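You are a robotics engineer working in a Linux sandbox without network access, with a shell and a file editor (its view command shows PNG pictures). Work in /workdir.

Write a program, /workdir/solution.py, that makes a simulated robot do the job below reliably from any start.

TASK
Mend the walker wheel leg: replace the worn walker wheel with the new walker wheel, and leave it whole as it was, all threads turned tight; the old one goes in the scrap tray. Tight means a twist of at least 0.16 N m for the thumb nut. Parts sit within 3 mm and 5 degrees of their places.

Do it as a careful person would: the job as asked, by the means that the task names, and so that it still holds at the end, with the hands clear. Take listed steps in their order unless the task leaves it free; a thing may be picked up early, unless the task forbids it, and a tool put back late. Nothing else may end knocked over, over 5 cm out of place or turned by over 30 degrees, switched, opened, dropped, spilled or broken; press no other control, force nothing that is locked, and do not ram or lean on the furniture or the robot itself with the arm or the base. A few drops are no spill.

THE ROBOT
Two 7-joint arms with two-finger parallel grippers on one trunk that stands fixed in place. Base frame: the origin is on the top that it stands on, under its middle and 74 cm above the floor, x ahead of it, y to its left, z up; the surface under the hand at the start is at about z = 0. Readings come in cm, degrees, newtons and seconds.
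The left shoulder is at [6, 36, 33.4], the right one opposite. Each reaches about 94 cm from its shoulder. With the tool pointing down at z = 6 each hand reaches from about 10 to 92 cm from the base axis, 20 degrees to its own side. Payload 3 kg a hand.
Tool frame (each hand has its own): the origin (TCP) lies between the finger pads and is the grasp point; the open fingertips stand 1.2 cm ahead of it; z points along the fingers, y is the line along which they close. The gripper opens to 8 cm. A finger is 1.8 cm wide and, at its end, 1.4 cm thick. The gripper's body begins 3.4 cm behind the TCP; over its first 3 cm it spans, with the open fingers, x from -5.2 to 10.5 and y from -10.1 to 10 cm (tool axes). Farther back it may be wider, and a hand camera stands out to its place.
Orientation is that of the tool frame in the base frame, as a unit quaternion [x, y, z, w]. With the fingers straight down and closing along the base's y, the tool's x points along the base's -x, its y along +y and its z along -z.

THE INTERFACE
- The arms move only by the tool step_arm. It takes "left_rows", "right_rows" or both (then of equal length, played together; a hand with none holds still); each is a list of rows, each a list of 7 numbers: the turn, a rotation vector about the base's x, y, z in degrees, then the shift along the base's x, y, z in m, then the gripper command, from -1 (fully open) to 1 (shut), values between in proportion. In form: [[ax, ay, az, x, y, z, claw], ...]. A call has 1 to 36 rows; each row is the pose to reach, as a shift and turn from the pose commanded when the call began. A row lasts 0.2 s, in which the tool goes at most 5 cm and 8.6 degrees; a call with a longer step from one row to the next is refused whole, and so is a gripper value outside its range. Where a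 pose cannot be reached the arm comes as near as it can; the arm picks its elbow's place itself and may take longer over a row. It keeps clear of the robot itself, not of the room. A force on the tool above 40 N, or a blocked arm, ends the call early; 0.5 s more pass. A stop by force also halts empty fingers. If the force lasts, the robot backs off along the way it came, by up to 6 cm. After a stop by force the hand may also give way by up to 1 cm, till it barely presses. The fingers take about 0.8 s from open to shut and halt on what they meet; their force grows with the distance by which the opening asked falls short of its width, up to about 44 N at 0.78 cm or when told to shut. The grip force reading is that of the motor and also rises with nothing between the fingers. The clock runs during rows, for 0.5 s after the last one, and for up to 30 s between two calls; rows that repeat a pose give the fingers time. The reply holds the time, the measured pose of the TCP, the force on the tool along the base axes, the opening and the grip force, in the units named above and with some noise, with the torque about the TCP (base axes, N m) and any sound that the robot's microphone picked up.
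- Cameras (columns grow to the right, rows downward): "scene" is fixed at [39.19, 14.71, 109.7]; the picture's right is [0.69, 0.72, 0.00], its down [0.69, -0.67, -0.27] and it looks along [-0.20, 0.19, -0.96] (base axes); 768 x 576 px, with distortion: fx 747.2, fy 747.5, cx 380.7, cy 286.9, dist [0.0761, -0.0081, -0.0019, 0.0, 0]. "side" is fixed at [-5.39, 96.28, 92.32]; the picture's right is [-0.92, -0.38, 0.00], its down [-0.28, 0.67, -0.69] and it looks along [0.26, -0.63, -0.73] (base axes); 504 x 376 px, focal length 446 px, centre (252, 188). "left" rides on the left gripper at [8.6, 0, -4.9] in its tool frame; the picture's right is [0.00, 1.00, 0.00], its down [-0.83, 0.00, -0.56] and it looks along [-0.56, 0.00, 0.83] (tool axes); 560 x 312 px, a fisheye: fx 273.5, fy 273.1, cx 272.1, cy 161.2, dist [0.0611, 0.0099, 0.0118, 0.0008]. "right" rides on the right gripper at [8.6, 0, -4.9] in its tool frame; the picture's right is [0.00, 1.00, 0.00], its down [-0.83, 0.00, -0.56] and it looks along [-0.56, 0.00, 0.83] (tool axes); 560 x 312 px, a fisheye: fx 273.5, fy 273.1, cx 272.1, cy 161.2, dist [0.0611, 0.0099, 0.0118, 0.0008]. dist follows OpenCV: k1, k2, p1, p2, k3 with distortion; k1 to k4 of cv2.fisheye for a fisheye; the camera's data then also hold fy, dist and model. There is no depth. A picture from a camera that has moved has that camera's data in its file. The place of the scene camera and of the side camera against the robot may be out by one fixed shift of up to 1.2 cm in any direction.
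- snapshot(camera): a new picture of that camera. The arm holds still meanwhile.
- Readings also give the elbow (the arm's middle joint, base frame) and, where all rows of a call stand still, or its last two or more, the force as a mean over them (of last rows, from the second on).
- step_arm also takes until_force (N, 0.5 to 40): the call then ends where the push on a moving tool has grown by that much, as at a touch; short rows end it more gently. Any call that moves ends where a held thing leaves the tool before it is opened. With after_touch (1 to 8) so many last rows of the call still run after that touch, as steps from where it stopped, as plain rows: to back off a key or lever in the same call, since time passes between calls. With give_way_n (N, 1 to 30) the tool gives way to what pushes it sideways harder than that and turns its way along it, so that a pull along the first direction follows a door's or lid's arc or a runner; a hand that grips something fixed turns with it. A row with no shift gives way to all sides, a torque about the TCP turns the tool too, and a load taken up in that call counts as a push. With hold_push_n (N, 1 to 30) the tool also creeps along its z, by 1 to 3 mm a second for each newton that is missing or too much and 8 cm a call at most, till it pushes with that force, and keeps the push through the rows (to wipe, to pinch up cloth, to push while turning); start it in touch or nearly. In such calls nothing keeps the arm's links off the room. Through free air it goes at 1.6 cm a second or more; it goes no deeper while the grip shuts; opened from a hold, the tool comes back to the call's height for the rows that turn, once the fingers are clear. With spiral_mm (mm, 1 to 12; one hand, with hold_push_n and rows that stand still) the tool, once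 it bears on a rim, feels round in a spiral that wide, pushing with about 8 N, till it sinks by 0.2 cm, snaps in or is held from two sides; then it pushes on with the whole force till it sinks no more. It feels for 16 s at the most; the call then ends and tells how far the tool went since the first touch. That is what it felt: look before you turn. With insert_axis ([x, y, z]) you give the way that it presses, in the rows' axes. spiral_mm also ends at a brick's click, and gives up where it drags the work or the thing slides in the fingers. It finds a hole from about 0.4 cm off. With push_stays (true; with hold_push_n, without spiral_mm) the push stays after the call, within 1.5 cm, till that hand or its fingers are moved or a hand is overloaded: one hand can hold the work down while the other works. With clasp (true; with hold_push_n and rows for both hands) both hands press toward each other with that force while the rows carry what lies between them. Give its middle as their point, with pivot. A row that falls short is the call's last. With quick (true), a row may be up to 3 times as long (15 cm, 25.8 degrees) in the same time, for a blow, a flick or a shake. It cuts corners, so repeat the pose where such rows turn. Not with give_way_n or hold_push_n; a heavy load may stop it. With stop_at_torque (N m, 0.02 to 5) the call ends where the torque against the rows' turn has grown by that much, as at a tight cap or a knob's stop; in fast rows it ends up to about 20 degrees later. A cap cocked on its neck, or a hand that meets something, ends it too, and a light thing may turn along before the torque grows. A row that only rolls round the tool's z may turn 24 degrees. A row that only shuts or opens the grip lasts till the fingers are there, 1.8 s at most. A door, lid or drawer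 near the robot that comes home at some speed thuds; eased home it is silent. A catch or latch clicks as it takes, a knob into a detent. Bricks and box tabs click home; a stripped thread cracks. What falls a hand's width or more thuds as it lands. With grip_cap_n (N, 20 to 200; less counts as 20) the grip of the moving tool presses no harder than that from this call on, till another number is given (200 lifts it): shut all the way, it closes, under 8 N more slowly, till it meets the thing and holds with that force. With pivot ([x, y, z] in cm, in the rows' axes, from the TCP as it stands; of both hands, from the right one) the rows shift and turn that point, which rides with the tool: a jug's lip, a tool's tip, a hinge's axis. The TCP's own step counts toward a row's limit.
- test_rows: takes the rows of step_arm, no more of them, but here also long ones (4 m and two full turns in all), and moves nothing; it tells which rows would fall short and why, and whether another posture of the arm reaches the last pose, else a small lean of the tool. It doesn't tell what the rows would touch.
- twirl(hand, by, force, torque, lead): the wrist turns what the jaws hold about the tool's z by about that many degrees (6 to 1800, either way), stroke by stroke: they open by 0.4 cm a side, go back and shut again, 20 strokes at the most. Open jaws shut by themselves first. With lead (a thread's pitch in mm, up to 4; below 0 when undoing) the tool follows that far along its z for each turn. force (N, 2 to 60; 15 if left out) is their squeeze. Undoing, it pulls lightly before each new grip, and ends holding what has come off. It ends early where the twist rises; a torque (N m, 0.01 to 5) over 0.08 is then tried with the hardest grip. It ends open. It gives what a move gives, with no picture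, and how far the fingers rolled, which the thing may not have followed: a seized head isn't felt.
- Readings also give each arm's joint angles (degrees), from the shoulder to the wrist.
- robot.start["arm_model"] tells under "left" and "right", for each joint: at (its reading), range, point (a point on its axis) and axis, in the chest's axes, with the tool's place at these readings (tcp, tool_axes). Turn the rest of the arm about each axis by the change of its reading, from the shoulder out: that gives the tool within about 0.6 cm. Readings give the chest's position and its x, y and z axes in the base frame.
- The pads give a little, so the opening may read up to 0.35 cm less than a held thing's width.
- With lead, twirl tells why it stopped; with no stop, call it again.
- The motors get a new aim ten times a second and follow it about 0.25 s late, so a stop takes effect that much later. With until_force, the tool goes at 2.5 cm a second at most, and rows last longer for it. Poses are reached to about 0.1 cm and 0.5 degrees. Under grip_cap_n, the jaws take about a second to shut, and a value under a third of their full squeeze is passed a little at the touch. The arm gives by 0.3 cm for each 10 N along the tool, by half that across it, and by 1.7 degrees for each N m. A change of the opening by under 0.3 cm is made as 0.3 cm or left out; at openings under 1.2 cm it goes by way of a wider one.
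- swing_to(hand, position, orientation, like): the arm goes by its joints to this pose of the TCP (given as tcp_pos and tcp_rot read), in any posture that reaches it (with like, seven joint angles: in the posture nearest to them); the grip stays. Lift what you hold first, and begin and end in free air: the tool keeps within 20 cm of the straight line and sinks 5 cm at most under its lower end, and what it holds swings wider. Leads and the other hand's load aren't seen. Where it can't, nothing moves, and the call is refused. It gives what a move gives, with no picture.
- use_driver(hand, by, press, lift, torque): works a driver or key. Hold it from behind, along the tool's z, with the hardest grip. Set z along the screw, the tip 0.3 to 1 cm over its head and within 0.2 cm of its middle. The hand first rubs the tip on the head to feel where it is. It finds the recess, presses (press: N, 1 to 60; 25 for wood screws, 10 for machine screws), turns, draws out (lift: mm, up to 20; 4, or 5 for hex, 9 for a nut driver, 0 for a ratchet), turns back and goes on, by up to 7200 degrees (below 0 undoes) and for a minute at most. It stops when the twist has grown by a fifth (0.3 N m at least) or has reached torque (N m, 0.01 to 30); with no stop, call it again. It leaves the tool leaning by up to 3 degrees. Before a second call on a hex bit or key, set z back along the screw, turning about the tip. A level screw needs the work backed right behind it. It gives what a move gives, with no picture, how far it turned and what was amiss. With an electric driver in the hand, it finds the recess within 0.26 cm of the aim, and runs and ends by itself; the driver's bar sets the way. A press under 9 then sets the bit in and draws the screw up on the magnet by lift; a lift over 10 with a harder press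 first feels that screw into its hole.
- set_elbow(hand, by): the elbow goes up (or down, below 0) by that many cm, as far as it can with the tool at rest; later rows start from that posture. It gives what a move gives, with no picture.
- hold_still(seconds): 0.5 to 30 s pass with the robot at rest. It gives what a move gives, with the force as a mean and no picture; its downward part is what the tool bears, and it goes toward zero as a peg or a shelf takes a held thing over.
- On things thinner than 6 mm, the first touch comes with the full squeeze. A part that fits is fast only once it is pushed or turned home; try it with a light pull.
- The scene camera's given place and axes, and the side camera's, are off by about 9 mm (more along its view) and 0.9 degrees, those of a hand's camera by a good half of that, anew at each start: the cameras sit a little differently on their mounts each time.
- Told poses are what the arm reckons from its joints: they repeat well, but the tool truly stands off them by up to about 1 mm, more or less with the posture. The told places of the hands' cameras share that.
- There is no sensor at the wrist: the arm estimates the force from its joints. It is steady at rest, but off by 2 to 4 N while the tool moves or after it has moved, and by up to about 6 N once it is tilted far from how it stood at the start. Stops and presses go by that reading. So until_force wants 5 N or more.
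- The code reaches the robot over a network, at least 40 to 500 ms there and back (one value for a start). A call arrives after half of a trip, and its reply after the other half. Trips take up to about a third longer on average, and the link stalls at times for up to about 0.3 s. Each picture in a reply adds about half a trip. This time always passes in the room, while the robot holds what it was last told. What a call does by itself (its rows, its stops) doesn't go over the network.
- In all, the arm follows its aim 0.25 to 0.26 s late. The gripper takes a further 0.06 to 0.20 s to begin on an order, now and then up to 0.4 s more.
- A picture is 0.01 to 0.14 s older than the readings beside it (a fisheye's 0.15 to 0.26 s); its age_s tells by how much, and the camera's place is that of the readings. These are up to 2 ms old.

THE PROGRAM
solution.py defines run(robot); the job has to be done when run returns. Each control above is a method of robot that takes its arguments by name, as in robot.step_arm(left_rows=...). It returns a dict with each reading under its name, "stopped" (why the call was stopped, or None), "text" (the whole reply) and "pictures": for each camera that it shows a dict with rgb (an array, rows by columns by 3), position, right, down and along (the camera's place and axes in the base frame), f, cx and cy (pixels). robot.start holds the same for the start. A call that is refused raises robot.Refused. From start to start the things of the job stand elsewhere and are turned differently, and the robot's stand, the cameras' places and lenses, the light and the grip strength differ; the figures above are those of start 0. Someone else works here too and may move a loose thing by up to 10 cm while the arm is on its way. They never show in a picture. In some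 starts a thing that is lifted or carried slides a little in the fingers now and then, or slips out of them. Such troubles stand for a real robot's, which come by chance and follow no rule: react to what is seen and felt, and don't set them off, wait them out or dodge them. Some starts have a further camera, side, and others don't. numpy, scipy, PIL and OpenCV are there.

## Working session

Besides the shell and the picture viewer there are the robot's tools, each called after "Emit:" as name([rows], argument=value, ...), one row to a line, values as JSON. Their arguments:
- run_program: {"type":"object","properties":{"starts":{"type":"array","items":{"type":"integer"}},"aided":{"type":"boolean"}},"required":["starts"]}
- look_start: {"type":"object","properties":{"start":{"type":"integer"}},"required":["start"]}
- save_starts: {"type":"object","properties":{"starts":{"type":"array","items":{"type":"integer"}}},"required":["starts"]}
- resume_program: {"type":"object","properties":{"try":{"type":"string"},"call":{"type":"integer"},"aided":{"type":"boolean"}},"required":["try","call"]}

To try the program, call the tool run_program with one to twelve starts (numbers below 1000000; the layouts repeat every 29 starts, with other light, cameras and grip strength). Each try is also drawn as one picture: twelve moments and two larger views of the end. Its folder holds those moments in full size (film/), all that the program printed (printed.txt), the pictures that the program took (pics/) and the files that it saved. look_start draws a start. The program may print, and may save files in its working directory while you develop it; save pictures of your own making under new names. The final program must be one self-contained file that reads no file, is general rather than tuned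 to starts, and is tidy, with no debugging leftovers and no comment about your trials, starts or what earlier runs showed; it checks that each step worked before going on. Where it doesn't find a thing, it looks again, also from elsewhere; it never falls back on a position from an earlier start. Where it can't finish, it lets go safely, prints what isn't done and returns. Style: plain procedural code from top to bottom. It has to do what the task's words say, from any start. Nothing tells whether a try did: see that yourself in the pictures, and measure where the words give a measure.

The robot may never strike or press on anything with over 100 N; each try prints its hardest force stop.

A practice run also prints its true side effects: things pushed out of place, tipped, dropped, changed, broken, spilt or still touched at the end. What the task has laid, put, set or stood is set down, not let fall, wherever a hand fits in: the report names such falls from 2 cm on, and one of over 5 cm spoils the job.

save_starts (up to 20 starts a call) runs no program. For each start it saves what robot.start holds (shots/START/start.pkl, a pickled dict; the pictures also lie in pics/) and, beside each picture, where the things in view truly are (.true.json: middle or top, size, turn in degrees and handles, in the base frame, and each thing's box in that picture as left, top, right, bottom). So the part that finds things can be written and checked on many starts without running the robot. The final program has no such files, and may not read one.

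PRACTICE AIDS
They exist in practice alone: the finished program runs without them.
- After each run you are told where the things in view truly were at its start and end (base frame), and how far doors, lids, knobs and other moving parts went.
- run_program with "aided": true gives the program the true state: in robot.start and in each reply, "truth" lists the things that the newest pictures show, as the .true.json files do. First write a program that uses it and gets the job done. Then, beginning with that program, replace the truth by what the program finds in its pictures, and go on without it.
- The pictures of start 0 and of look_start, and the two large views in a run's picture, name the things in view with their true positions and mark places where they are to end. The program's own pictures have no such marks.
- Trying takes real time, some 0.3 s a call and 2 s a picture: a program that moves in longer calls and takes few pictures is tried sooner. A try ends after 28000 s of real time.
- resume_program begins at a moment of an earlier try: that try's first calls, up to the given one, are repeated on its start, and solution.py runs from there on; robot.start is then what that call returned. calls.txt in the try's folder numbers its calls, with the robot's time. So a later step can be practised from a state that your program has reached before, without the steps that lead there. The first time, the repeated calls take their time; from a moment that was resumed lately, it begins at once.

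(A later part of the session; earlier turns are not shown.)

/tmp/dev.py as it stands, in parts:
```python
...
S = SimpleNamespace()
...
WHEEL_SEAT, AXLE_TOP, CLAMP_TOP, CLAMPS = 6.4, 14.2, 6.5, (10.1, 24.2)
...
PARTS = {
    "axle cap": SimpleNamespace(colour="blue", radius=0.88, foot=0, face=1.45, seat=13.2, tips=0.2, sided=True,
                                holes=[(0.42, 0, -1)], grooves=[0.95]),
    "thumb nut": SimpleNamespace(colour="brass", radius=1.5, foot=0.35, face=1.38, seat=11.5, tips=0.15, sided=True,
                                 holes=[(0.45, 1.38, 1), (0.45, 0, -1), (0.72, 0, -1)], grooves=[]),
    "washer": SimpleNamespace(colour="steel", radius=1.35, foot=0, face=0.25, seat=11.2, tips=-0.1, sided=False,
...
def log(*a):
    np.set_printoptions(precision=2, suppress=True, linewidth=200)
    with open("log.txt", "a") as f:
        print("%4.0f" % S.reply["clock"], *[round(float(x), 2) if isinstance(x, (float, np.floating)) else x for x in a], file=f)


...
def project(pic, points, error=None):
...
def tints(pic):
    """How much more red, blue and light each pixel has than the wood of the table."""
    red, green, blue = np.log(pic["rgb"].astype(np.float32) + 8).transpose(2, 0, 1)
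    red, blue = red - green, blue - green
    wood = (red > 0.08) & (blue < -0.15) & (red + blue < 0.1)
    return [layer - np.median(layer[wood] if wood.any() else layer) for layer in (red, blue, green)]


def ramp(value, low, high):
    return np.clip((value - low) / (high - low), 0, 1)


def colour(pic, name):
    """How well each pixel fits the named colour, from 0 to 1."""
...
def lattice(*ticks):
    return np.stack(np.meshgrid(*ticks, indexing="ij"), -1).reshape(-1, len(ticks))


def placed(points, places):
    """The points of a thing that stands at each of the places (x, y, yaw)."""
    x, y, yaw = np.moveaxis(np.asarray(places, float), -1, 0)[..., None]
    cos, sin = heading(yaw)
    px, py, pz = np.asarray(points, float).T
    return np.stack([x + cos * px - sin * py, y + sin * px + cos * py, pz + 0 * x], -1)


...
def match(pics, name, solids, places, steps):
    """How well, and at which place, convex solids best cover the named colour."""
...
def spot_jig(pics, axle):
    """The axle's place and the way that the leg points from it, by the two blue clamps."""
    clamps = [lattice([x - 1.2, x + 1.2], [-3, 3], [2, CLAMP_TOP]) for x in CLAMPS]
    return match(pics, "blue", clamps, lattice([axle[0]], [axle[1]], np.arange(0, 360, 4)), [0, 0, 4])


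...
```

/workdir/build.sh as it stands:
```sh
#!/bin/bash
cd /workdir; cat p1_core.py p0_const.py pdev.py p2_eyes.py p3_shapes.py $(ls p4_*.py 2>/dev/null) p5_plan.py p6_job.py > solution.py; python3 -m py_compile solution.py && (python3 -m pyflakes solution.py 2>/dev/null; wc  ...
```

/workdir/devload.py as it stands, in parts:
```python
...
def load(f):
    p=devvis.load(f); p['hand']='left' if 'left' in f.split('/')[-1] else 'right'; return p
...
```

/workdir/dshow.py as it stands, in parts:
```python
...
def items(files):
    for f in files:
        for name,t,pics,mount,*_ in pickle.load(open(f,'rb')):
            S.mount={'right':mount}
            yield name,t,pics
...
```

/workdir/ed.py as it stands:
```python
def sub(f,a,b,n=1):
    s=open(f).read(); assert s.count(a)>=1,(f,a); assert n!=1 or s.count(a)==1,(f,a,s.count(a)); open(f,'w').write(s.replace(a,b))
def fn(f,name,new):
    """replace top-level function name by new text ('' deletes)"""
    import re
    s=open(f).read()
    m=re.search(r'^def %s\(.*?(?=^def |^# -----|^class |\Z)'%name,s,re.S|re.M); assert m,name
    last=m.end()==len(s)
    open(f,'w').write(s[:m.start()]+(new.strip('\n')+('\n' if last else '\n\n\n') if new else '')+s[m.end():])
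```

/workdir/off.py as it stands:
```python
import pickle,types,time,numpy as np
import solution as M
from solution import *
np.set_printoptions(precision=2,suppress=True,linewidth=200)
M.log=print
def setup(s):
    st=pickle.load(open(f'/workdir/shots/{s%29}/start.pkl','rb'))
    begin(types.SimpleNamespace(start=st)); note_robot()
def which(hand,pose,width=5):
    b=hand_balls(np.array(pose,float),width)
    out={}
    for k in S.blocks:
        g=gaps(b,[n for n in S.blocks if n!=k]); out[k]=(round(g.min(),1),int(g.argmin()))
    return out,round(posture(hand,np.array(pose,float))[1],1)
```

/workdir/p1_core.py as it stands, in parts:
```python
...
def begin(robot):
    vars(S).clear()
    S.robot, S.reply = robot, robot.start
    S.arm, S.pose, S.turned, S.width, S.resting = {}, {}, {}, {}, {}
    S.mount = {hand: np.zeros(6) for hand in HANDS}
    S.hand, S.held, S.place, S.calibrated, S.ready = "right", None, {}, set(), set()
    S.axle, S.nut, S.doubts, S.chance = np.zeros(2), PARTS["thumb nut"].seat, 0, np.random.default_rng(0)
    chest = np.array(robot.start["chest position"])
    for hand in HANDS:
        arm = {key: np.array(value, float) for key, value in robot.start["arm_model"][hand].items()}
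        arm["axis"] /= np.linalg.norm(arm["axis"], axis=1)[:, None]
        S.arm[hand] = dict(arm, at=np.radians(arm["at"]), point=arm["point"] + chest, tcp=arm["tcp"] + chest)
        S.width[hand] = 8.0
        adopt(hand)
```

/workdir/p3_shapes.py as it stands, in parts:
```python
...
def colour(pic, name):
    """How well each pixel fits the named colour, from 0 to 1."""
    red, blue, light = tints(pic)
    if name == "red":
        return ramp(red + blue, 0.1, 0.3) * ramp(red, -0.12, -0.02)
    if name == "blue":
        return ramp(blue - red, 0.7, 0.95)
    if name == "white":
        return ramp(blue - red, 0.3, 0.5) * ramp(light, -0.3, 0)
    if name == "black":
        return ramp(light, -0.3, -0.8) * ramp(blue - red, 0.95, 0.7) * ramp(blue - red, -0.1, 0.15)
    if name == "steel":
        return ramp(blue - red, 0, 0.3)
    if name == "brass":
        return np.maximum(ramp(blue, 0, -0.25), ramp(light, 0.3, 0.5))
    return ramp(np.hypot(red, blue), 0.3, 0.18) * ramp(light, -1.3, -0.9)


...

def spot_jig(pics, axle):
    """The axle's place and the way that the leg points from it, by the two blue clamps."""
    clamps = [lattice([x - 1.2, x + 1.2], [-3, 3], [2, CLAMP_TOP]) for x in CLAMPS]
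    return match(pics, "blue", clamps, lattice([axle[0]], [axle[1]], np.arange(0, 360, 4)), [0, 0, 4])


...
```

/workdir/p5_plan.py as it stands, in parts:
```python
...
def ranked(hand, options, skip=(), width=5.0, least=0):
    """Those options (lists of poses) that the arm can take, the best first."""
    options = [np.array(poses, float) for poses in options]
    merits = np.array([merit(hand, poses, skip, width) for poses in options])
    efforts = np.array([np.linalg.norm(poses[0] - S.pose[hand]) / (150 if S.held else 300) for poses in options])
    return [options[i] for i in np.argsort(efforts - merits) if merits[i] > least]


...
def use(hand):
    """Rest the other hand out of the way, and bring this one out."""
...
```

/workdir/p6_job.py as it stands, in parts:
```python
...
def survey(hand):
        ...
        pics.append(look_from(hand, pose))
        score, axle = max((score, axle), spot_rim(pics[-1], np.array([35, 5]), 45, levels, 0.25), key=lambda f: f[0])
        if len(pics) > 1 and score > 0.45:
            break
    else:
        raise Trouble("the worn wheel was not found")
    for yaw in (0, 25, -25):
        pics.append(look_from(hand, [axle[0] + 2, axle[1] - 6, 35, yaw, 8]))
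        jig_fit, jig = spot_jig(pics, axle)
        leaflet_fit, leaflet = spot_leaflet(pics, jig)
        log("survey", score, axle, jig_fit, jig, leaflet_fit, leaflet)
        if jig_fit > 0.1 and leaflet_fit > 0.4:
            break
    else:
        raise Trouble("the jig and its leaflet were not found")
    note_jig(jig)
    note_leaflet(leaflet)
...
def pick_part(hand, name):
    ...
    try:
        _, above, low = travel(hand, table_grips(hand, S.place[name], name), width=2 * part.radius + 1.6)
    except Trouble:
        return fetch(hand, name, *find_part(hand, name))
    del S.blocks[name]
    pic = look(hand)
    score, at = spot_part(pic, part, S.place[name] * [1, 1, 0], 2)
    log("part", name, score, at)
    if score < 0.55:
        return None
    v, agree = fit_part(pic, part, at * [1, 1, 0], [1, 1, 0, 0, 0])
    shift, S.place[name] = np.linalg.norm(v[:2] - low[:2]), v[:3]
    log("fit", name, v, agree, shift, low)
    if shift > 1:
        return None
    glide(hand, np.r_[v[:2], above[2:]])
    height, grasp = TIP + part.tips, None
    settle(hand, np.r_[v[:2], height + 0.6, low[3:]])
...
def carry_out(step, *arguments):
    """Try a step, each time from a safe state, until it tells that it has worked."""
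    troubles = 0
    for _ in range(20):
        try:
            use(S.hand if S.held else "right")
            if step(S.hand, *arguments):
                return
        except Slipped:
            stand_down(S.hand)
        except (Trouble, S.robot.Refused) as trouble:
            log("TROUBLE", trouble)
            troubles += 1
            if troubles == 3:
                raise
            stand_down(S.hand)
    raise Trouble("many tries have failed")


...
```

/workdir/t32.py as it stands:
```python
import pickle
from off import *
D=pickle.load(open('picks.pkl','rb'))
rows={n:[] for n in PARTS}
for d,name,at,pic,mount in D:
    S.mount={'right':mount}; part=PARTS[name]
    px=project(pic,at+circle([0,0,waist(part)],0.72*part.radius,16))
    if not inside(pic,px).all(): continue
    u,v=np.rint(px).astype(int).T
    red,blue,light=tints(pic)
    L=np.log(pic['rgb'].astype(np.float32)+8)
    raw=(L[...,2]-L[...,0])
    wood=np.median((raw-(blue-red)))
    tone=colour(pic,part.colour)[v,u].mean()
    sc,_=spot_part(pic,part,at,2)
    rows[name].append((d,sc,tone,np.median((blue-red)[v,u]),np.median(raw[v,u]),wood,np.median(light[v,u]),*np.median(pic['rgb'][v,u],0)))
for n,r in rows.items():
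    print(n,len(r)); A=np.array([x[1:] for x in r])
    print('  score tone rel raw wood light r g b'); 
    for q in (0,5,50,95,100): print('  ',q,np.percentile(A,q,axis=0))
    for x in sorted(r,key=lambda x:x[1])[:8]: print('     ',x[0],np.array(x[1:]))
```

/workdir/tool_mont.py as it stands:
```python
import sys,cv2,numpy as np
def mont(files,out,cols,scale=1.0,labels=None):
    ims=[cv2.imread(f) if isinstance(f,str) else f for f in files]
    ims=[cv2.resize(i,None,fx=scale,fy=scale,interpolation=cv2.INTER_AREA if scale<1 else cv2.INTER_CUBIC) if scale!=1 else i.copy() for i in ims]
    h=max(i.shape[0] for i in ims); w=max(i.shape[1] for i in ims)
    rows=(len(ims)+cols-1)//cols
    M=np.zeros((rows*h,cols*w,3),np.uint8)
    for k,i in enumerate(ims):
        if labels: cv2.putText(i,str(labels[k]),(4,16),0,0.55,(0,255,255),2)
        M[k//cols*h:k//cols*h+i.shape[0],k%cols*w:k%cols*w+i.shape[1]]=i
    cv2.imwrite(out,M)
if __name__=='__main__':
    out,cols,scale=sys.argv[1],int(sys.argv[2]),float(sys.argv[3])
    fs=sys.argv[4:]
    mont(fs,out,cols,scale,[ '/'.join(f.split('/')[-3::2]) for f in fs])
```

```bash
cd /workdir && cat > t33.py <<'E'
import glob,re,numpy as np
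T={}
def add(k,v,d): T.setdefault(k,[]).append((float(v),d))
for f in sorted(glob.glob('runs/0[3-9]*/log.txt')):
    d=f.split('/')[1].replace('_start','_')
    if d[:3] in('036','046','047'): continue
    L=open(f).read().split('\n')
    for i,l in enumerate(L):
        l=l[5:]
        if m:=re.match(r'survey (\S+) \[.*?\] (\S+) \[.*?\] (\S+)',l): add('rim',m[1],d);add('jig',m[2],d);add('leaflet',m[3],d)
        if m:=re.match(r'mount \w+ \[.*?\] (\S+)',l): add('-mount',-float(m[1]),d)
        if m:=re.match(r'tray (\S+)',l): add('tray',m[1],d)
        if (m:=re.match(r'wheel (\w+) wheel (\S+)',l)) and L[i+1][5:].startswith('fit') and 'None' not in L[i+1]: add('pick '+m[1],m[2],d)
        if m:=re.match(r'held wheel (\S+)',l): add('held wheel',m[1],d)
        if m:=re.match(r'cap \[(.*?)\] (\S+)',l): add('cap',m[2],d); add('-capz',-float(m[1].split()[2]),d)
        if m:=re.match(r'ref (\D+) \S+ \[.*?\] (\S+)',l): add('ref '+m[1],m[2],d)
        if m:=re.match(r'held \[.*?\] (\S+)',l): add('held',m[1],d)
        if m:=re.match(r'grip (\D+) (\S+)',l): add('grip '+m[1],m[2],d)
for k,v in T.items():
    v.sort(); print(k,len(v),'med',v[len(v)//2][0],' '.join(f'{a}({d})' for a,d in v[:6]), '| max', v[-1])
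E
python3 t33.py
```

```text
grip thumb nut 1571 med 3.0 0.0(044_179) 2.28(044_182) 2.88(035_136) 2.88(050_211) 2.89(032_127) 2.89(032_35) | max (3.05, '050_212')
grip axle cap 192 med 1.71 0.0(035_142) 0.0(050_211) 1.64(049_204) 1.65(035_138) 1.65(044_177) 1.65(044_177) | max (1.74, '031_94')
grip spacer 199 med 1.88 0.0(040_165) 0.0(048_194) 0.0(049_201) 0.0(050_210) 1.77(050_221) 1.77(050_221) | max (2.62, '044_182')
rim 87 med 0.86 0.67(048_196) 0.68(040_167) 0.72(040_166) 0.76(044_177) 0.76(048_195) 0.77(040_174) | max (0.92, '048_186')
jig 87 med 0.44 0.12(040_174) 0.16(049_203) 0.22(048_194) 0.23(035_138) 0.24(049_199) 0.26(048_188) | max (0.73, '044_226')
leaflet 87 med 0.7 0.55(049_209) 0.58(049_202) 0.59(032_124) 0.61(035_147) 0.62(049_203) 0.62(050_221) | max (0.8, '048_191')
-mount 119 med -0.2 -0.41(044_180) -0.34(048_191) -0.32(050_218) -0.3(048_188) -0.3(049_200) -0.29(032_23) | max (-0.14, '049_198')
tray 175 med 0.97 0.71(035_135) 0.71(040_164) 0.73(048_193) 0.73(050_219) 0.75(032_35) 0.75(049_209) | max (0.99, '049_204')
grip washer 185 med 2.64 0.0(040_164) 2.46(040_164) 2.47(032_23) 2.48(032_126) 2.48(032_33) 2.48(032_35) | max (3.04, '044_182')
pick worn 88 med 0.94 0.85(050_219) 0.89(049_209) 0.91(045_182) 0.91(048_195) 0.91(049_202) 0.91(049_208) | max (0.96, '049_204')
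grip worn wheel 88 med 2.91 2.74(044_226) 2.75(035_144) 2.75(040_168) 2.82(049_202) 2.83(032_23) 2.83(044_197) | max (2.96, '040_167')
held wheel 175 med 0.57 0.47(040_168) 0.49(040_168) 0.5(045_182) 0.53(032_128) 0.53(035_147) 0.53(048_185) | max (0.6, '050_214')
pick new 88 med 0.5 0.43(038_159) 0.44(032_126) 0.44(032_128) 0.44(035_128) 0.44(035_143) 0.44(049_199) | max (0.85, '044_226')
grip new wheel 87 med 2.88 2.73(032_127) 2.74(048_191) 2.75(032_126) 2.75(032_35) 2.75(035_134) 2.75(040_163) | max (2.98, '040_174')
ref spacer 104 med 0.63 0.18(049_201) 0.2(045_182) 0.26(048_194) 0.33(048_188) 0.33(048_189) 0.33(050_210) | max (1.0, '048_191')
held 378 med 0.69 0.2(045_182) 0.27(048_194) 0.28(045_182) 0.28(045_182) 0.31(048_189) 0.36(049_200) | max (0.89, '049_208')
ref washer 92 med 0.69 0.38(040_164) 0.41(048_187) 0.44(045_182) 0.48(035_138) 0.5(035_138) 0.5(044_178) | max (0.87, '035_144')
ref thumb nut 100 med 0.69 0.27(044_179) 0.33(045_182) 0.37(048_189) 0.41(048_193) 0.47(050_213) 0.5(044_184) | max (0.95, '048_186')
ref axle cap 99 med 0.8 0.13(050_211) 0.18(035_142) 0.28(045_182) 0.51(048_189) 0.52(035_144) 0.55(048_188) | max (0.9, '050_219')
cap 87 med 0.89 0.64(044_226) 0.65(044_226) 0.67(049_204) 0.7(032_23) 0.7(050_219) 0.71(040_164) | max (0.99, '032_82')
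-capz 87 med -13.23 -13.53(032_23) -13.46(044_226) -13.37(040_174) -13.34(040_171) -13.34(048_186) -13.33(044_181) | max (-13.12, '035_138')
```

```bash
cd /workdir && cat > t34.py <<'E'
import glob,re,json,pickle,numpy as np
from PIL import Image
out=[]
for d in sorted(glob.glob('runs/0[3-9]*')):
    try: log=open(d+'/log.txt').read().split('\n')
    except: continue
    m=[m for l in log if (m:=re.match(r'\s*(\d+) survey (\S+) \[(.*?)\] (\S+) \[(.*?)\] (\S+) \[(.*?)\]',l))]
    if not m: continue
    m=m[0]
    snaps=[float(l.split()[1]) for l in open(d+'/calls.txt') if 'snapshot' in l]
    files=sorted([f for f in glob.glob(d+'/pics/*.png') if not f.split('/')[-1].startswith('000')],key=lambda f:int(f.split('/')[-1].split('_')[0]))
    pics=[]
    for t,f in zip(snaps,files):
        if t>float(m[1])+0.6: break
        pic=json.load(open(f[:-4]+'.json'))
        pic['rgb']=np.array(Image.open(f).convert('RGB')); pic['hand']='right'; pic['position']=np.array(pic['position'],float); pics.append(pic)
    out.append((d[5:],pics,np.array(m[3].split(),float),float(m[4]),np.array(m[5].split(),float)))
print(len(out)); pickle.dump(out,open('surveys.pkl','wb'))
E
python3 t34.py; cat > t35.py <<'E'
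import pickle
from off import *
from tool_mont import mont
S.mount={'right':np.zeros(6)}
D=pickle.load(open('surveys.pkl','rb'))
D.sort(key=lambda e:e[3])
ims=[];lab=[]
for d,pics,axle,fit,jig in D[:3]:
    print(d,len(pics),fit,jig)
    for p in pics[-3:]:
        im=p['rgb'][...,::-1].copy()
        b=colour(p,'blue'); im[b>0.5]=(0,0,255)
        for x in CLAMPS:
            h=cv2.convexHull(np.int32(project(p,placed(lattice([x - 1.2, x + 1.2], [-3, 3], [2, CLAMP_TOP]),jig))))
            cv2.polylines(im,[h],True,(0,255,0),1)
        ims.append(im); lab.append(d)
mont(ims,'m.png',3,0.85,lab)
E
python3 t35.py
```

```text
95
040_start174 3 0.12 [31.25 38.25 90.52]
049_start203 3 0.16 [30.5  38.   90.36]
036_start138 3 0.22 [31.5  12.75 89.6 ]
```

View /workdir/m.png

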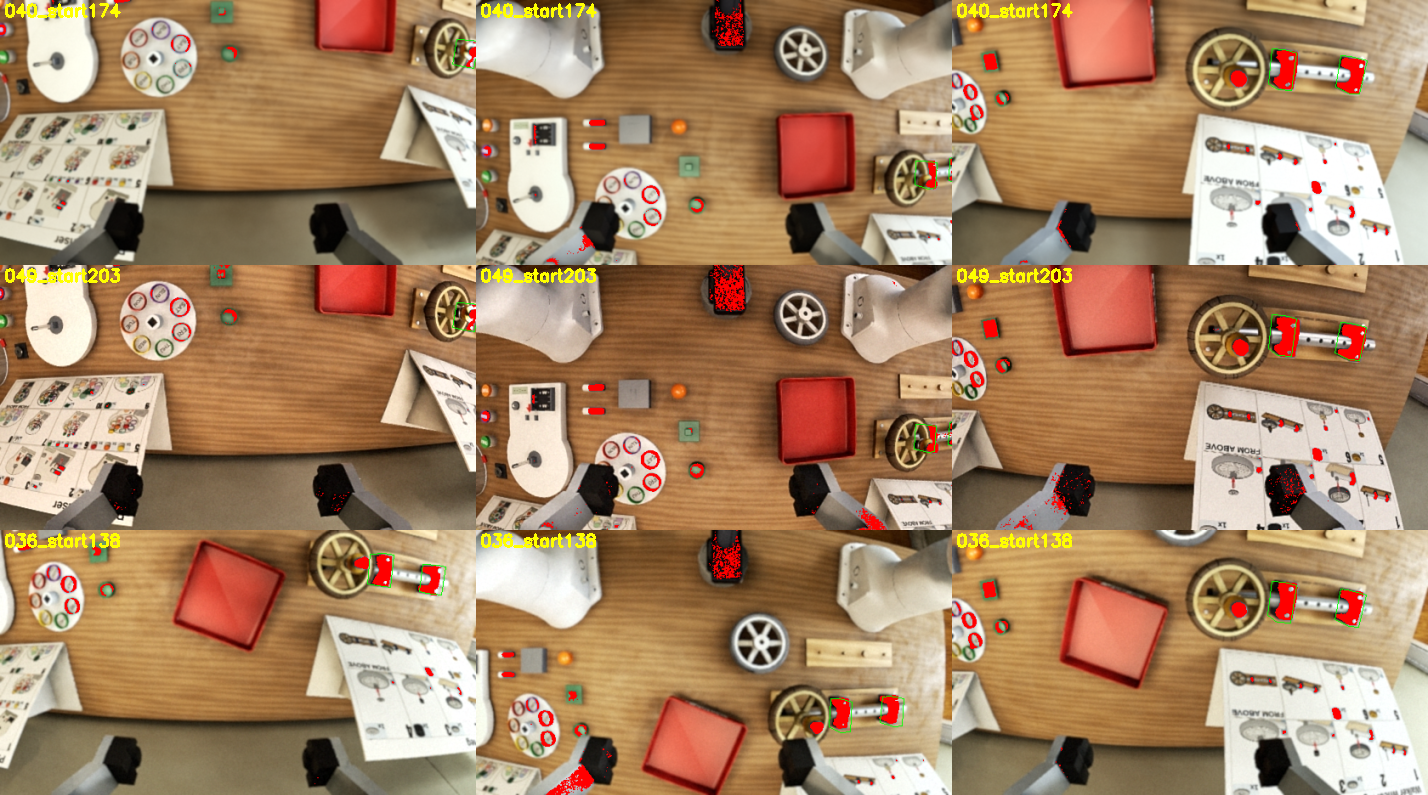

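```bash
cd /workdir && cat > t36.py <<'E'
import pickle
from off import *
S.mount={'right':np.zeros(6)}
D=pickle.load(open('surveys.pkl','rb'))
old=M.colour
for lo,hi in ((0.7,0.95),(0.9,1.2)):
    def col(pic,name):
        if name=='blue':
            red,blue,light=tints(pic); return ramp(blue-red,lo,hi)
        return old(pic,name)
    M.colour=col
    for which in (slice(0,None),slice(-1,None)):
        R=np.array([[f,j[2]] for d,pics,axle,fit,jig in D for f,j in [spot_jig(pics[which],axle)]])
        print(lo,hi,which,np.percentile(R[:,0],[0,2,10,50,100]),np.percentile(R[:,1],[0,5,50,95,100]))
E
python3 t36.py
```

```text
0.7 0.95 slice(0, None, None) [0.12 0.22 0.28 0.44 0.73] [88.76 89.31 90.36 91.09 91.84]
0.7 0.95 slice(-1, None, None) [0.22 0.24 0.34 0.45 0.75] [89.04 89.2  90.36 91.45 92.48]
0.9 1.2 slice(0, None, None) [-0.06 -0.04  0.09  0.21  0.41] [88.88 89.2  90.2  91.12 91.68]
0.9 1.2 slice(-1, None, None) [0.04 0.05 0.15 0.25 0.46] [88.44 89.2  90.36 91.45 93.68]
```

```bash
cd /workdir && python3 - <<'E'
from ed import *
sub('p3_shapes.py','ramp(light, -0.3, -0.8) * ramp(blue - red, 0.95, 0.7) * ramp(blue - red, -0.1, 0.15)','ramp(light, -0.3, -0.8) * ramp(blue - red + light / 4, 0.85, 0.6) * ramp(blue - red, -0.1, 0.15)')
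sub('p3_shapes.py','''def spot_jig(pics, axle):''','''def spot_jig(pic, axle):''')
sub('p3_shapes.py','''match(pics, "blue", clamps,''','''match([pic], "blue", clamps,''')
sub('p6_job.py','spot_jig(pics, axle)','spot_jig(pics[-1], axle)')
sub('p5_plan.py','''    """Those options (lists of poses) that the arm can take, the best first."""
''','''    """Those options (lists of poses) that the arm can take, the best first; failures make the order vary."""
''')
sub('p5_plan.py','''    return [options[i] for i in np.argsort(efforts - merits) if merits[i] > least]''','''    efforts += S.chance.uniform(0, np.clip((S.failures - 1) / 2, 0, 2), len(options))
    return [options[i] for i in np.argsort(efforts - merits) if merits[i] > least]''')
sub('p6_job.py','''    for _ in range(20):
        try:
            use(''','''    for failures in range(20):
        S.failures = failures
        try:
            use(''')
sub('p1_core.py','''    S.axle, S.nut, S.doubts, S.chance = np.zeros(2), PARTS["thumb nut"].seat, 0, np.random.default_rng(0)
''','''    S.axle, S.nut = np.zeros(2), PARTS["thumb nut"].seat
    S.doubts, S.failures, S.chance = 0, 0, np.random.default_rng(0)
''')
E
./build.sh; python3 t32.py | sed -n '/^spacer/,$p'; ls drops; cat t27.py | head -30
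```

```text
1635 solution.py
spacer 146
  score tone rel raw wood light r g b
   0 [ 0.62  0.65  0.48 -0.41 -1.04 -2.46  3.    2.    1.  ]
   5 [ 0.73  0.79  0.55 -0.32 -0.96 -2.21  4.    3.    2.25]
   50 [ 0.89  1.    0.65 -0.16 -0.82 -1.16 27.   24.75 22.25]
   95 [ 0.92  1.    0.8   0.08 -0.66 -0.69 58.   51.88 46.62]
   100 [ 0.94  1.    1.    0.35 -0.4  -0.58 70.5  59.5  54.  ]
      032_start124 [ 0.62  1.    0.75  0.   -0.75 -2.37  3.    3.5   3.  ]
      050_start212 [ 0.63  1.    0.95 -0.09 -1.04 -2.07  3.    2.    2.  ]
      050_start212 [ 0.64  0.98  1.   -0.04 -1.04 -2.02  3.    3.    3.5 ]
      049_start203 [ 0.66  0.98  0.87 -0.05 -0.92 -1.81  5.    4.5   5.  ]
      025_start89 [ 0.69  1.    0.76 -0.16 -0.92 -2.14  5.5   5.    3.5 ]
      048_start186 [ 0.69  1.    0.78  0.   -0.78 -2.45  3.    2.5   3.  ]
      025_start89 [ 0.72  1.    0.8  -0.12 -0.92 -2.16  9.    6.    6.5 ]
      025_start87 [ 0.72  1.    0.86 -0.08 -0.94 -2.01  4.    3.    3.  ]
026.pkl
030.pkl
031.pkl
from dshow import *
import time
for f in sys.argv[1:]:
    for rec in pickle.load(open(f,'rb')):
        name,t,pics,mount=rec[:4]; S.mount={'right':mount}
        g=rec[4] if len(rec)>4 else np.array(t['centre'])
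        part=PARTS[name]; pics[0].pop('open',None)
        t0=time.time(); s,at=spot_part(pics[0],part,g*[1,1,0],15,name!='washer'); t1=time.time()
        print(name,t and (t['centre'],t['tilt']),'spot %.2f'%s,at,'%.1fs'%(t1-t0),*fit_pose(pics[:4],part,g),'%.1fs'%(time.time()-t1))
```

```bash
cd /workdir && python3 - <<'E'
from ed import *
sub('p6_job.py','    if score < 0.55:\n','    if score < 0.5:\n')
E
./build.sh; timeout 550 python3 t27.py drops/030.pkl drops/031.pkl 2>&1 | grep spacer | cut -c1-160
```

```text
1635 solution.py
spacer ([24.0, -0.1, 0.7], 0) spot 0.89 [23.96 -0.1   0.7 ] 0.6s 0.9229677724145484 [23.98 -0.15  0.68] [-0.   -0.05 -1.  ] 3.8s
spacer ([15.8, 1.9, 0.7], 0) spot 0.92 [15.68  1.83  0.7 ] 0.7s 0.9169659277826017 [15.71  1.84  0.73] [-0.01  0.01  1.  ] 3.7s
spacer ([24.0, -0.1, 0.7], 0) spot 0.87 [23.87 -0.19  0.7 ] 0.7s 0.9146218471309999 [24.   -0.21  0.72] [-0.04  0.07  1.  ] 3.6s
spacer ([20.0, 1.9, 0.7], 0) spot 0.90 [20.03  1.73  0.7 ] 0.7s 0.9242108295003314 [20.01  1.76  0.67] [-0.07  0.02  1.  ] 3.6s
```

Emit:
run_program(starts=[212,222,223,224,225,227,228,229,230,231,232,233])

```text
start 212: the program ran to its end; ended at 669 s after 377 calls; force stops 0; side effects: none; picture: runs/051_start212/film.png
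truly, at the start (base frame, cm): new walker wheel middle [8.1, -17.4, 1.7], turned -132.0 degrees; spacer bush middle [31.0, -1.0, 10.5], turned -90.0 degrees; axle washer middle [31.0, -1.0, 11.3], turned -90.0 degrees; thumb nut middle [31.0, -1.0, 12.2], turned -90.0 degrees; axle cap middle [31.0, -1.0, 14.1], turned -90.0 degrees; worn walker wheel middle [31.0, -1.0, 8.1], turned -90.0 degrees; scrap top [37.2, -20.5, 0.4], turned 105.0 degrees; wheel leaflet middle [52.8, 14.7, 13.3], turned -85.0 degrees; knurled knob middle [36.0, -46.0, 1.0], turned -90.0 degrees; scrap tray middle [37.2, -20.5, 1.8], turned 105.0 degrees; window lid middle [28.0, -47.5, 1.2], turned -90.0 degrees; cup wheel middle [36.5, -60.5, 1.5], turned -50.0 degrees; alarm lens middle [20.0, -49.5, 1.2], turned -90.0 degrees
truly, at the end (base frame, cm): new walker wheel middle [31.0, -1.0, 8.1], turned -130.0 degrees; spacer bush middle [31.0, -0.9, 10.5], turned -90.0 degrees; axle washer middle [31.0, -1.0, 11.3], turned 134.0 degrees; thumb nut middle [31.0, -1.0, 12.2], turned 75.0 degrees; axle cap middle [31.0, -1.0, 14.1], turned 31.0 degrees; worn walker wheel middle [37.1, -20.4, 2.1], turned -87.0 degrees; scrap top [37.2, -20.5, 0.4], turned 105.0 degrees; wheel leaflet middle [52.8, 14.7, 13.3], turned -85.0 degrees; scrap tray middle [37.2, -20.5, 1.8], turned 105.0 degrees; peg board middle [18.5, 15.0, 0.9], turned -90.0 degrees
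Done.

start 222: the program ran to its end; ended at 761 s after 392 calls; force stops 0; side effects: none; picture: runs/051_start222/film.png
truly, at the start (base frame, cm): new walker wheel middle [20.9, -25.8, 1.7], turned 86.0 degrees; spacer bush middle [36.0, -6.0, 10.5], turned -90.0 degrees; axle washer middle [36.0, -6.0, 11.3], turned -90.0 degrees; thumb nut middle [36.0, -6.0, 12.2], turned -90.0 degrees; axle cap middle [36.0, -6.0, 14.1], turned -90.0 degrees; worn walker wheel middle [36.0, -6.0, 8.1], turned -90.0 degrees; scrap top [49.0, -29.1, 0.4], turned -116.0 degrees; wheel leaflet middle [54.7, 5.4, 13.3], turned -90.0 degrees; scrap tray middle [49.0, -29.1, 1.8], turned -116.0 degrees; knurled knob middle [41.0, -51.0, 1.0], turned -90.0 degrees
truly, at the end (base frame, cm): new walker wheel middle [36.0, -5.9, 8.1], turned 87.0 degrees; spacer bush middle [36.0, -6.0, 10.5], turned -88.0 degrees; axle washer middle [36.0, -5.9, 11.3], turned -69.0 degrees; thumb nut middle [36.0, -6.0, 12.2], turned -55.0 degrees; axle cap middle [36.0, -6.0, 14.1], turned 74.0 degrees; worn walker wheel middle [48.7, -28.9, 2.1], turned 155.0 degrees; scrap top [49.0, -29.1, 0.4], turned -116.0 degrees; wheel leaflet middle [54.7, 5.4, 13.3], turned -90.0 degrees; peg board middle [23.5, 10.0, 0.9], turned -90.0 degrees; scrap tray middle [49.0, -29.1, 1.8], turned -116.0 degrees
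Done.

start 223: the program ran to its end; ended at 840 s after 573 calls; force stops 1, the hardest at 40 N; side effects: none; picture: runs/051_start223/film.png
truly, at the start (base frame, cm): new walker wheel middle [18.3, -14.4, 1.7], turned -38.0 degrees; spacer bush middle [36.0, 4.0, 10.5], turned -90.0 degrees; axle washer middle [36.0, 4.0, 11.3], turned -90.0 degrees; thumb nut middle [36.0, 4.0, 12.2], turned -90.0 degrees; axle cap middle [36.0, 4.0, 14.1], turned -90.0 degrees; worn walker wheel middle [36.0, 4.0, 8.1], turned -90.0 degrees; scrap top [51.9, -19.2, 0.4], turned -89.0 degrees; wheel leaflet middle [59.6, 17.3, 13.3], turned -85.0 degrees; peg board middle [23.5, 20.0, 0.9], turned -90.0 degrees; scrap tray middle [51.9, -19.2, 1.8], turned -89.0 degrees; knurled knob middle [41.0, -41.0, 1.0], turned -90.0 degrees
truly, at the end (base frame, cm): new walker wheel middle [36.0, 4.0, 8.1], turned -35.0 degrees; spacer bush middle [35.9, 4.0, 10.5], turned -92.0 degrees; axle washer middle [36.0, 4.1, 11.3], turned -59.0 degrees; thumb nut middle [36.0, 4.0, 12.2], turned 168.0 degrees; axle cap middle [36.0, 4.0, 14.1], turned -94.0 degrees; worn walker wheel middle [52.0, -19.0, 2.1], turned -94.0 degrees; scrap top [51.9, -19.2, 0.4], turned -89.0 degrees; wheel leaflet middle [59.6, 17.3, 13.3], turned -85.0 degrees; peg board middle [23.5, 20.0, 0.9], turned -90.0 degrees; scrap tray middle [51.9, -19.2, 1.8], turned -89.0 degrees
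Done.

start 224: the program ran to its end; ended at 640 s after 354 calls; force stops 1, the hardest at 40 N; side effects: none; picture: runs/051_start224/film.png
truly, at the start (base frame, cm): new walker wheel middle [17.2, 2.3, 1.7], turned -35.0 degrees; spacer bush middle [31.0, 9.0, 10.5], turned -90.0 degrees; axle washer middle [31.0, 9.0, 11.3], turned -90.0 degrees; thumb nut middle [31.0, 9.0, 12.2], turned -90.0 degrees; axle cap middle [31.0, 9.0, 14.1], turned -90.0 degrees; worn walker wheel middle [31.0, 9.0, 8.1], turned -90.0 degrees; scrap top [36.4, -17.6, 0.4], turned -98.0 degrees; wheel leaflet middle [50.6, 27.7, 13.3], turned -92.0 degrees; scrap tray middle [36.4, -17.6, 1.8], turned -98.0 degrees
truly, at the end (base frame, cm): new walker wheel middle [31.1, 9.0, 8.1], turned -42.0 degrees; spacer bush middle [31.0, 9.1, 10.5], turned -84.0 degrees; axle washer middle [31.1, 9.1, 11.3], turned -66.0 degrees; thumb nut middle [31.0, 9.0, 12.2], turned 174.0 degrees; axle cap middle [31.0, 9.0, 14.1], turned 169.0 degrees; worn walker wheel middle [36.4, -17.6, 2.1], turned -104.0 degrees; scrap top [36.4, -17.6, 0.4], turned -98.0 degrees; wheel leaflet middle [50.6, 27.7, 13.3], turned -92.0 degrees; peg board middle [18.5, 25.0, 0.9], turned -90.0 degrees; scrap tray middle [36.4, -17.6, 1.8], turned -98.0 degrees
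Done.

start 225: the program ran to its end; ended at 613 s after 448 calls; force stops 0; side effects: none; picture: runs/051_start225/film.png
truly, at the start (base frame, cm): new walker wheel middle [16.8, 7.4, 1.7], turned 91.0 degrees; spacer bush middle [31.0, 14.0, 10.5], turned -90.0 degrees; axle washer middle [31.0, 14.0, 11.3], turned -90.0 degrees; thumb nut middle [31.0, 14.0, 12.2], turned -90.0 degrees; axle cap middle [31.0, 14.0, 14.1], turned -90.0 degrees; worn walker wheel middle [31.0, 14.0, 8.1], turned -90.0 degrees; scrap top [38.3, -5.9, 0.4], turned -111.0 degrees; wheel leaflet middle [53.0, 34.7, 13.3], turned -95.0 degrees; peg board middle [18.5, 30.0, 0.9], turned -90.0 degrees
truly, at the end (base frame, cm): new walker wheel middle [31.0, 13.9, 8.1], turned 82.0 degrees; spacer bush middle [31.0, 14.0, 10.5], turned -95.0 degrees; axle washer middle [31.1, 14.0, 11.3], turned -94.0 degrees; thumb nut middle [31.0, 14.0, 12.2], turned -2.0 degrees; axle cap middle [31.0, 14.0, 14.1], turned -94.0 degrees; worn walker wheel middle [38.3, -5.9, 2.1], turned -90.0 degrees; scrap top [38.3, -5.9, 0.4], turned -111.0 degrees; peg board middle [18.5, 30.0, 0.9], turned -90.0 degrees; scrap tray middle [38.3, -5.9, 1.8], turned -111.0 degrees; wheel leaflet middle [53.0, 34.7, 13.3], turned -95.0 degrees
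Done.

start 227: the program ran to its end; ended at 755 s after 424 calls; force stops 0; side effects: none; picture: runs/051_start227/film.png
truly, at the start (base frame, cm): new walker wheel middle [5.9, -18.8, 1.7], turned 86.0 degrees; spacer bush middle [36.0, 4.0, 10.5], turned -90.0 degrees; axle washer middle [36.0, 4.0, 11.3], turned -90.0 degrees; thumb nut middle [36.0, 4.0, 12.2], turned -90.0 degrees; axle cap middle [36.0, 4.0, 14.1], turned -90.0 degrees; worn walker wheel middle [36.0, 4.0, 8.1], turned -90.0 degrees; scrap top [40.6, -22.2, 0.4], turned -105.0 degrees; wheel leaflet middle [57.7, 18.2, 13.3], turned -95.0 degrees; scrap tray middle [40.6, -22.2, 1.8], turned -105.0 degrees; knurled knob middle [41.0, -41.0, 1.0], turned -90.0 degrees; window lid middle [33.0, -42.5, 1.2], turned -90.0 degrees
truly, at the end (base frame, cm): new walker wheel middle [36.0, 4.0, 8.1], turned 159.0 degrees; spacer bush middle [36.0, 4.1, 10.5], turned -92.0 degrees; axle washer middle [36.1, 4.0, 11.3], turned -91.0 degrees; thumb nut middle [36.0, 4.0, 12.2], turned -81.0 degrees; axle cap middle [29.2, 3.7, 0.9], turned -119.0 degrees; worn walker wheel middle [40.5, -22.3, 2.1], turned -90.0 degrees; scrap top [40.6, -22.2, 0.4], turned -105.0 degrees; peg board middle [23.5, 20.0, 0.9], turned -90.0 degrees; wheel leaflet middle [57.7, 18.2, 13.3], turned -95.0 degrees; scrap tray middle [40.6, -22.2, 1.8], turned -105.0 degrees
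Stopped: the right arm finds no clear way. Not done: put the axle cap on

start 228: the program ran to its end; ended at 710 s after 340 calls; force stops 0; side effects: none; picture: runs/051_start228/film.png
truly, at the start (base frame, cm): new walker wheel middle [15.5, -8.1, 1.7], turned -127.0 degrees; spacer bush middle [36.0, 14.0, 10.5], turned -90.0 degrees; axle washer middle [36.0, 14.0, 11.3], turned -90.0 degrees; thumb nut middle [36.0, 14.0, 12.2], turned -90.0 degrees; axle cap middle [36.0, 14.0, 14.1], turned -90.0 degrees; worn walker wheel middle [36.0, 14.0, 8.1], turned -90.0 degrees; scrap top [39.9, -12.6, 0.4], turned -119.0 degrees; wheel leaflet middle [58.2, 24.0, 13.3], turned -92.0 degrees; scrap tray middle [39.9, -12.6, 1.8], turned -119.0 degrees; knurled knob middle [41.0, -31.0, 1.0], turned -90.0 degrees
truly, at the end (base frame, cm): new walker wheel middle [35.9, 14.0, 8.1], turned -128.0 degrees; spacer bush middle [36.0, 14.0, 10.5], turned -93.0 degrees; axle washer middle [36.0, 14.1, 11.3], turned 74.0 degrees; thumb nut middle [36.0, 14.0, 12.2], turned -119.0 degrees; axle cap middle [36.0, 14.0, 14.1], turned -121.0 degrees; worn walker wheel middle [40.0, -12.6, 2.1], turned -95.0 degrees; scrap top [39.9, -12.6, 0.4], turned -119.0 degrees; wheel leaflet middle [58.2, 24.0, 13.3], turned -92.0 degrees; peg board middle [23.5, 30.0, 0.9], turned -90.0 degrees; scrap tray middle [39.9, -12.6, 1.8], turned -119.0 degrees
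Done.

start 229: the program ran to its end; ended at 684 s after 329 calls; force stops 0; side effects: none; picture: runs/051_start229/film.png
truly, at the start (base frame, cm): new walker wheel middle [19.5, -14.9, 1.7], turned 172.0 degrees; spacer bush middle [36.0, 4.0, 10.5], turned -90.0 degrees; axle washer middle [36.0, 4.0, 11.3], turned -90.0 degrees; thumb nut middle [36.0, 4.0, 12.2], turned -90.0 degrees; axle cap middle [36.0, 4.0, 14.1], turned -90.0 degrees; worn walker wheel middle [36.0, 4.0, 8.1], turned -90.0 degrees; scrap top [39.0, -14.6, 0.4], turned 7.0 degrees; wheel leaflet middle [61.9, 14.5, 13.3], turned -90.0 degrees; scrap tray middle [39.0, -14.6, 1.8], turned 7.0 degrees
truly, at the end (base frame, cm): new walker wheel middle [36.1, 4.0, 8.1], turned 167.0 degrees; spacer bush middle [36.0, 4.0, 10.5], turned -1.0 degrees; axle washer middle [36.1, 4.0, 11.3], turned 76.0 degrees; thumb nut middle [36.0, 4.0, 12.2], turned -60.0 degrees; axle cap middle [36.0, 4.0, 14.1], turned -92.0 degrees; worn walker wheel middle [39.1, -14.6, 2.1], turned -70.0 degrees; scrap top [39.0, -14.6, 0.4], turned 7.0 degrees; scrap tray middle [39.0, -14.6, 1.8], turned 7.0 degrees; wheel leaflet middle [61.9, 14.5, 13.3], turned -90.0 degrees; peg board middle [23.5, 20.0, 0.9], turned -90.0 degrees
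Done.

start 230: the program ran to its end; ended at 749 s after 406 calls; force stops 0; side effects: none; picture: runs/051_start230/film.png
truly, at the start (base frame, cm): new walker wheel middle [15.5, -9.0, 1.7], turned -154.0 degrees; spacer bush middle [36.0, 4.0, 10.5], turned -90.0 degrees; axle washer middle [36.0, 4.0, 11.3], turned -90.0 degrees; thumb nut middle [36.0, 4.0, 12.2], turned -90.0 degrees; axle cap middle [36.0, 4.0, 14.1], turned -90.0 degrees; worn walker wheel middle [36.0, 4.0, 8.1], turned -90.0 degrees; scrap top [52.6, -12.1, 0.4], turned -105.0 degrees; tablet stand middle [78.1, 41.7, 54.5], turned 85.0 degrees; wheel leaflet middle [54.9, 26.6, 13.3], turned -91.0 degrees; tablet computer middle [79.8, 41.6, 57.1], turned 85.0 degrees; scrap tray middle [52.6, -12.1, 1.8], turned -105.0 degrees; knurled knob middle [41.0, -41.0, 1.0], turned -90.0 degrees
truly, at the end (base frame, cm): new walker wheel middle [36.1, 4.0, 8.1], turned -153.0 degrees; spacer bush middle [36.1, 4.0, 10.5], turned -89.0 degrees; axle washer middle [36.0, 4.0, 11.3], turned -59.0 degrees; thumb nut middle [36.0, 4.0, 12.2], turned 173.0 degrees; axle cap middle [36.0, 4.0, 14.1], turned 74.0 degrees; worn walker wheel middle [52.5, -12.0, 2.1], turned -46.0 degrees; scrap top [52.6, -12.1, 0.4], turned -105.0 degrees; peg board middle [23.5, 20.0, 0.9], turned -90.0 degrees; wheel leaflet middle [54.9, 26.6, 13.3], turned -91.0 degrees; scrap tray middle [52.6, -12.1, 1.8], turned -105.0 degrees
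Done.

start 231: the program ran to its end; ended at 619 s after 326 calls; force stops 0; side effects: none; picture: runs/051_start231/film.png
truly, at the start (base frame, cm): new walker wheel middle [17.8, -5.8, 1.7], turned 72.0 degrees; spacer bush middle [36.0, 4.0, 10.5], turned -90.0 degrees; axle washer middle [36.0, 4.0, 11.3], turned -90.0 degrees; thumb nut middle [36.0, 4.0, 12.2], turned -90.0 degrees; axle cap middle [36.0, 4.0, 14.1], turned -90.0 degrees; worn walker wheel middle [36.0, 4.0, 8.1], turned -90.0 degrees; scrap top [39.5, -14.6, 0.4], turned -116.0 degrees; wheel leaflet middle [57.5, 26.0, 13.3], turned -101.0 degrees
truly, at the end (base frame, cm): new walker wheel middle [36.0, 4.0, 8.1], turned 78.0 degrees; spacer bush middle [36.0, 4.1, 10.5], turned -90.0 degrees; axle washer middle [36.1, 4.0, 11.3], turned -89.0 degrees; thumb nut middle [36.0, 4.0, 12.2], turned 44.0 degrees; axle cap middle [36.0, 4.0, 14.1], turned 75.0 degrees; worn walker wheel middle [39.5, -14.6, 2.1], turned -71.0 degrees; scrap top [39.5, -14.6, 0.4], turned -116.0 degrees; scrap tray middle [39.5, -14.6, 1.8], turned -116.0 degrees; peg board middle [23.5, 20.0, 0.9], turned -90.0 degrees; wheel leaflet middle [57.5, 26.0, 13.3], turned -101.0 degrees
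Done.

start 232: the program ran to its end; ended at 735 s after 349 calls; force stops 0; side effects: none; picture: runs/051_start232/film.png
truly, at the start (base frame, cm): new walker wheel middle [4.1, 16.4, 1.7], turned 166.0 degrees; spacer bush middle [31.0, 39.0, 10.5], turned -90.0 degrees; axle washer middle [31.0, 39.0, 11.3], turned -90.0 degrees; thumb nut middle [31.0, 39.0, 12.2], turned -90.0 degrees; axle cap middle [31.0, 39.0, 14.1], turned -90.0 degrees; worn walker wheel middle [31.0, 39.0, 8.1], turned -90.0 degrees; scrap top [25.8, 19.0, 0.4], turned -177.0 degrees; wheel leaflet middle [53.4, 54.6, 13.3], turned -99.0 degrees; peg board middle [18.5, 55.0, 0.9], turned -90.0 degrees; knurled knob middle [36.0, -6.0, 1.0], turned -90.0 degrees; scrap tray middle [25.8, 19.0, 1.8], turned -177.0 degrees
truly, at the end (base frame, cm): new walker wheel middle [31.0, 39.0, 8.1], turned 146.0 degrees; spacer bush middle [31.0, 39.0, 10.5], turned 109.0 degrees; thumb nut middle [31.0, 39.0, 12.2], turned 159.0 degrees; axle cap middle [31.0, 39.0, 14.1], turned -89.0 degrees; worn walker wheel middle [25.7, 19.0, 2.1], turned -92.0 degrees; scrap top [25.8, 19.0, 0.4], turned -177.0 degrees; wheel leaflet middle [53.4, 54.6, 13.3], turned -99.0 degrees; scrap tray middle [25.8, 19.0, 1.8], turned -177.0 degrees; peg board middle [18.5, 55.0, 0.9], turned -90.0 degrees
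Done.

start 233: the program ran to its end; ended at 686 s after 401 calls; force stops 0; side effects: none; picture: runs/051_start233/film.png
truly, at the start (base frame, cm): new walker wheel middle [23.4, -24.7, 1.7], turned 158.0 degrees; spacer bush middle [36.0, 4.0, 10.5], turned -90.0 degrees; axle washer middle [36.0, 4.0, 11.3], turned -90.0 degrees; thumb nut middle [36.0, 4.0, 12.2], turned -90.0 degrees; axle cap middle [36.0, 4.0, 14.1], turned -90.0 degrees; worn walker wheel middle [36.0, 4.0, 8.1], turned -90.0 degrees; scrap top [21.2, -3.2, 0.4], turned -83.0 degrees; wheel leaflet middle [58.1, 14.7, 13.3], turned -84.0 degrees; knurled knob middle [41.0, -41.0, 1.0], turned -90.0 degrees
truly, at the end (base frame, cm): new walker wheel middle [36.0, 4.0, 8.1], turned -115.0 degrees; spacer bush middle [36.0, 4.1, 10.5], turned -91.0 degrees; thumb nut middle [36.0, 4.0, 12.2], turned -165.0 degrees; axle cap middle [36.0, 4.0, 14.1], turned -60.0 degrees; worn walker wheel middle [21.2, -3.0, 2.1], turned -108.0 degrees; scrap top [21.2, -3.2, 0.4], turned -83.0 degrees; wheel leaflet middle [58.1, 14.7, 13.3], turned -84.0 degrees; scrap tray middle [21.2, -3.2, 1.8], turned -83.0 degrees; peg board middle [23.5, 20.0, 0.9], turned -90.0 degrees
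Done.
```

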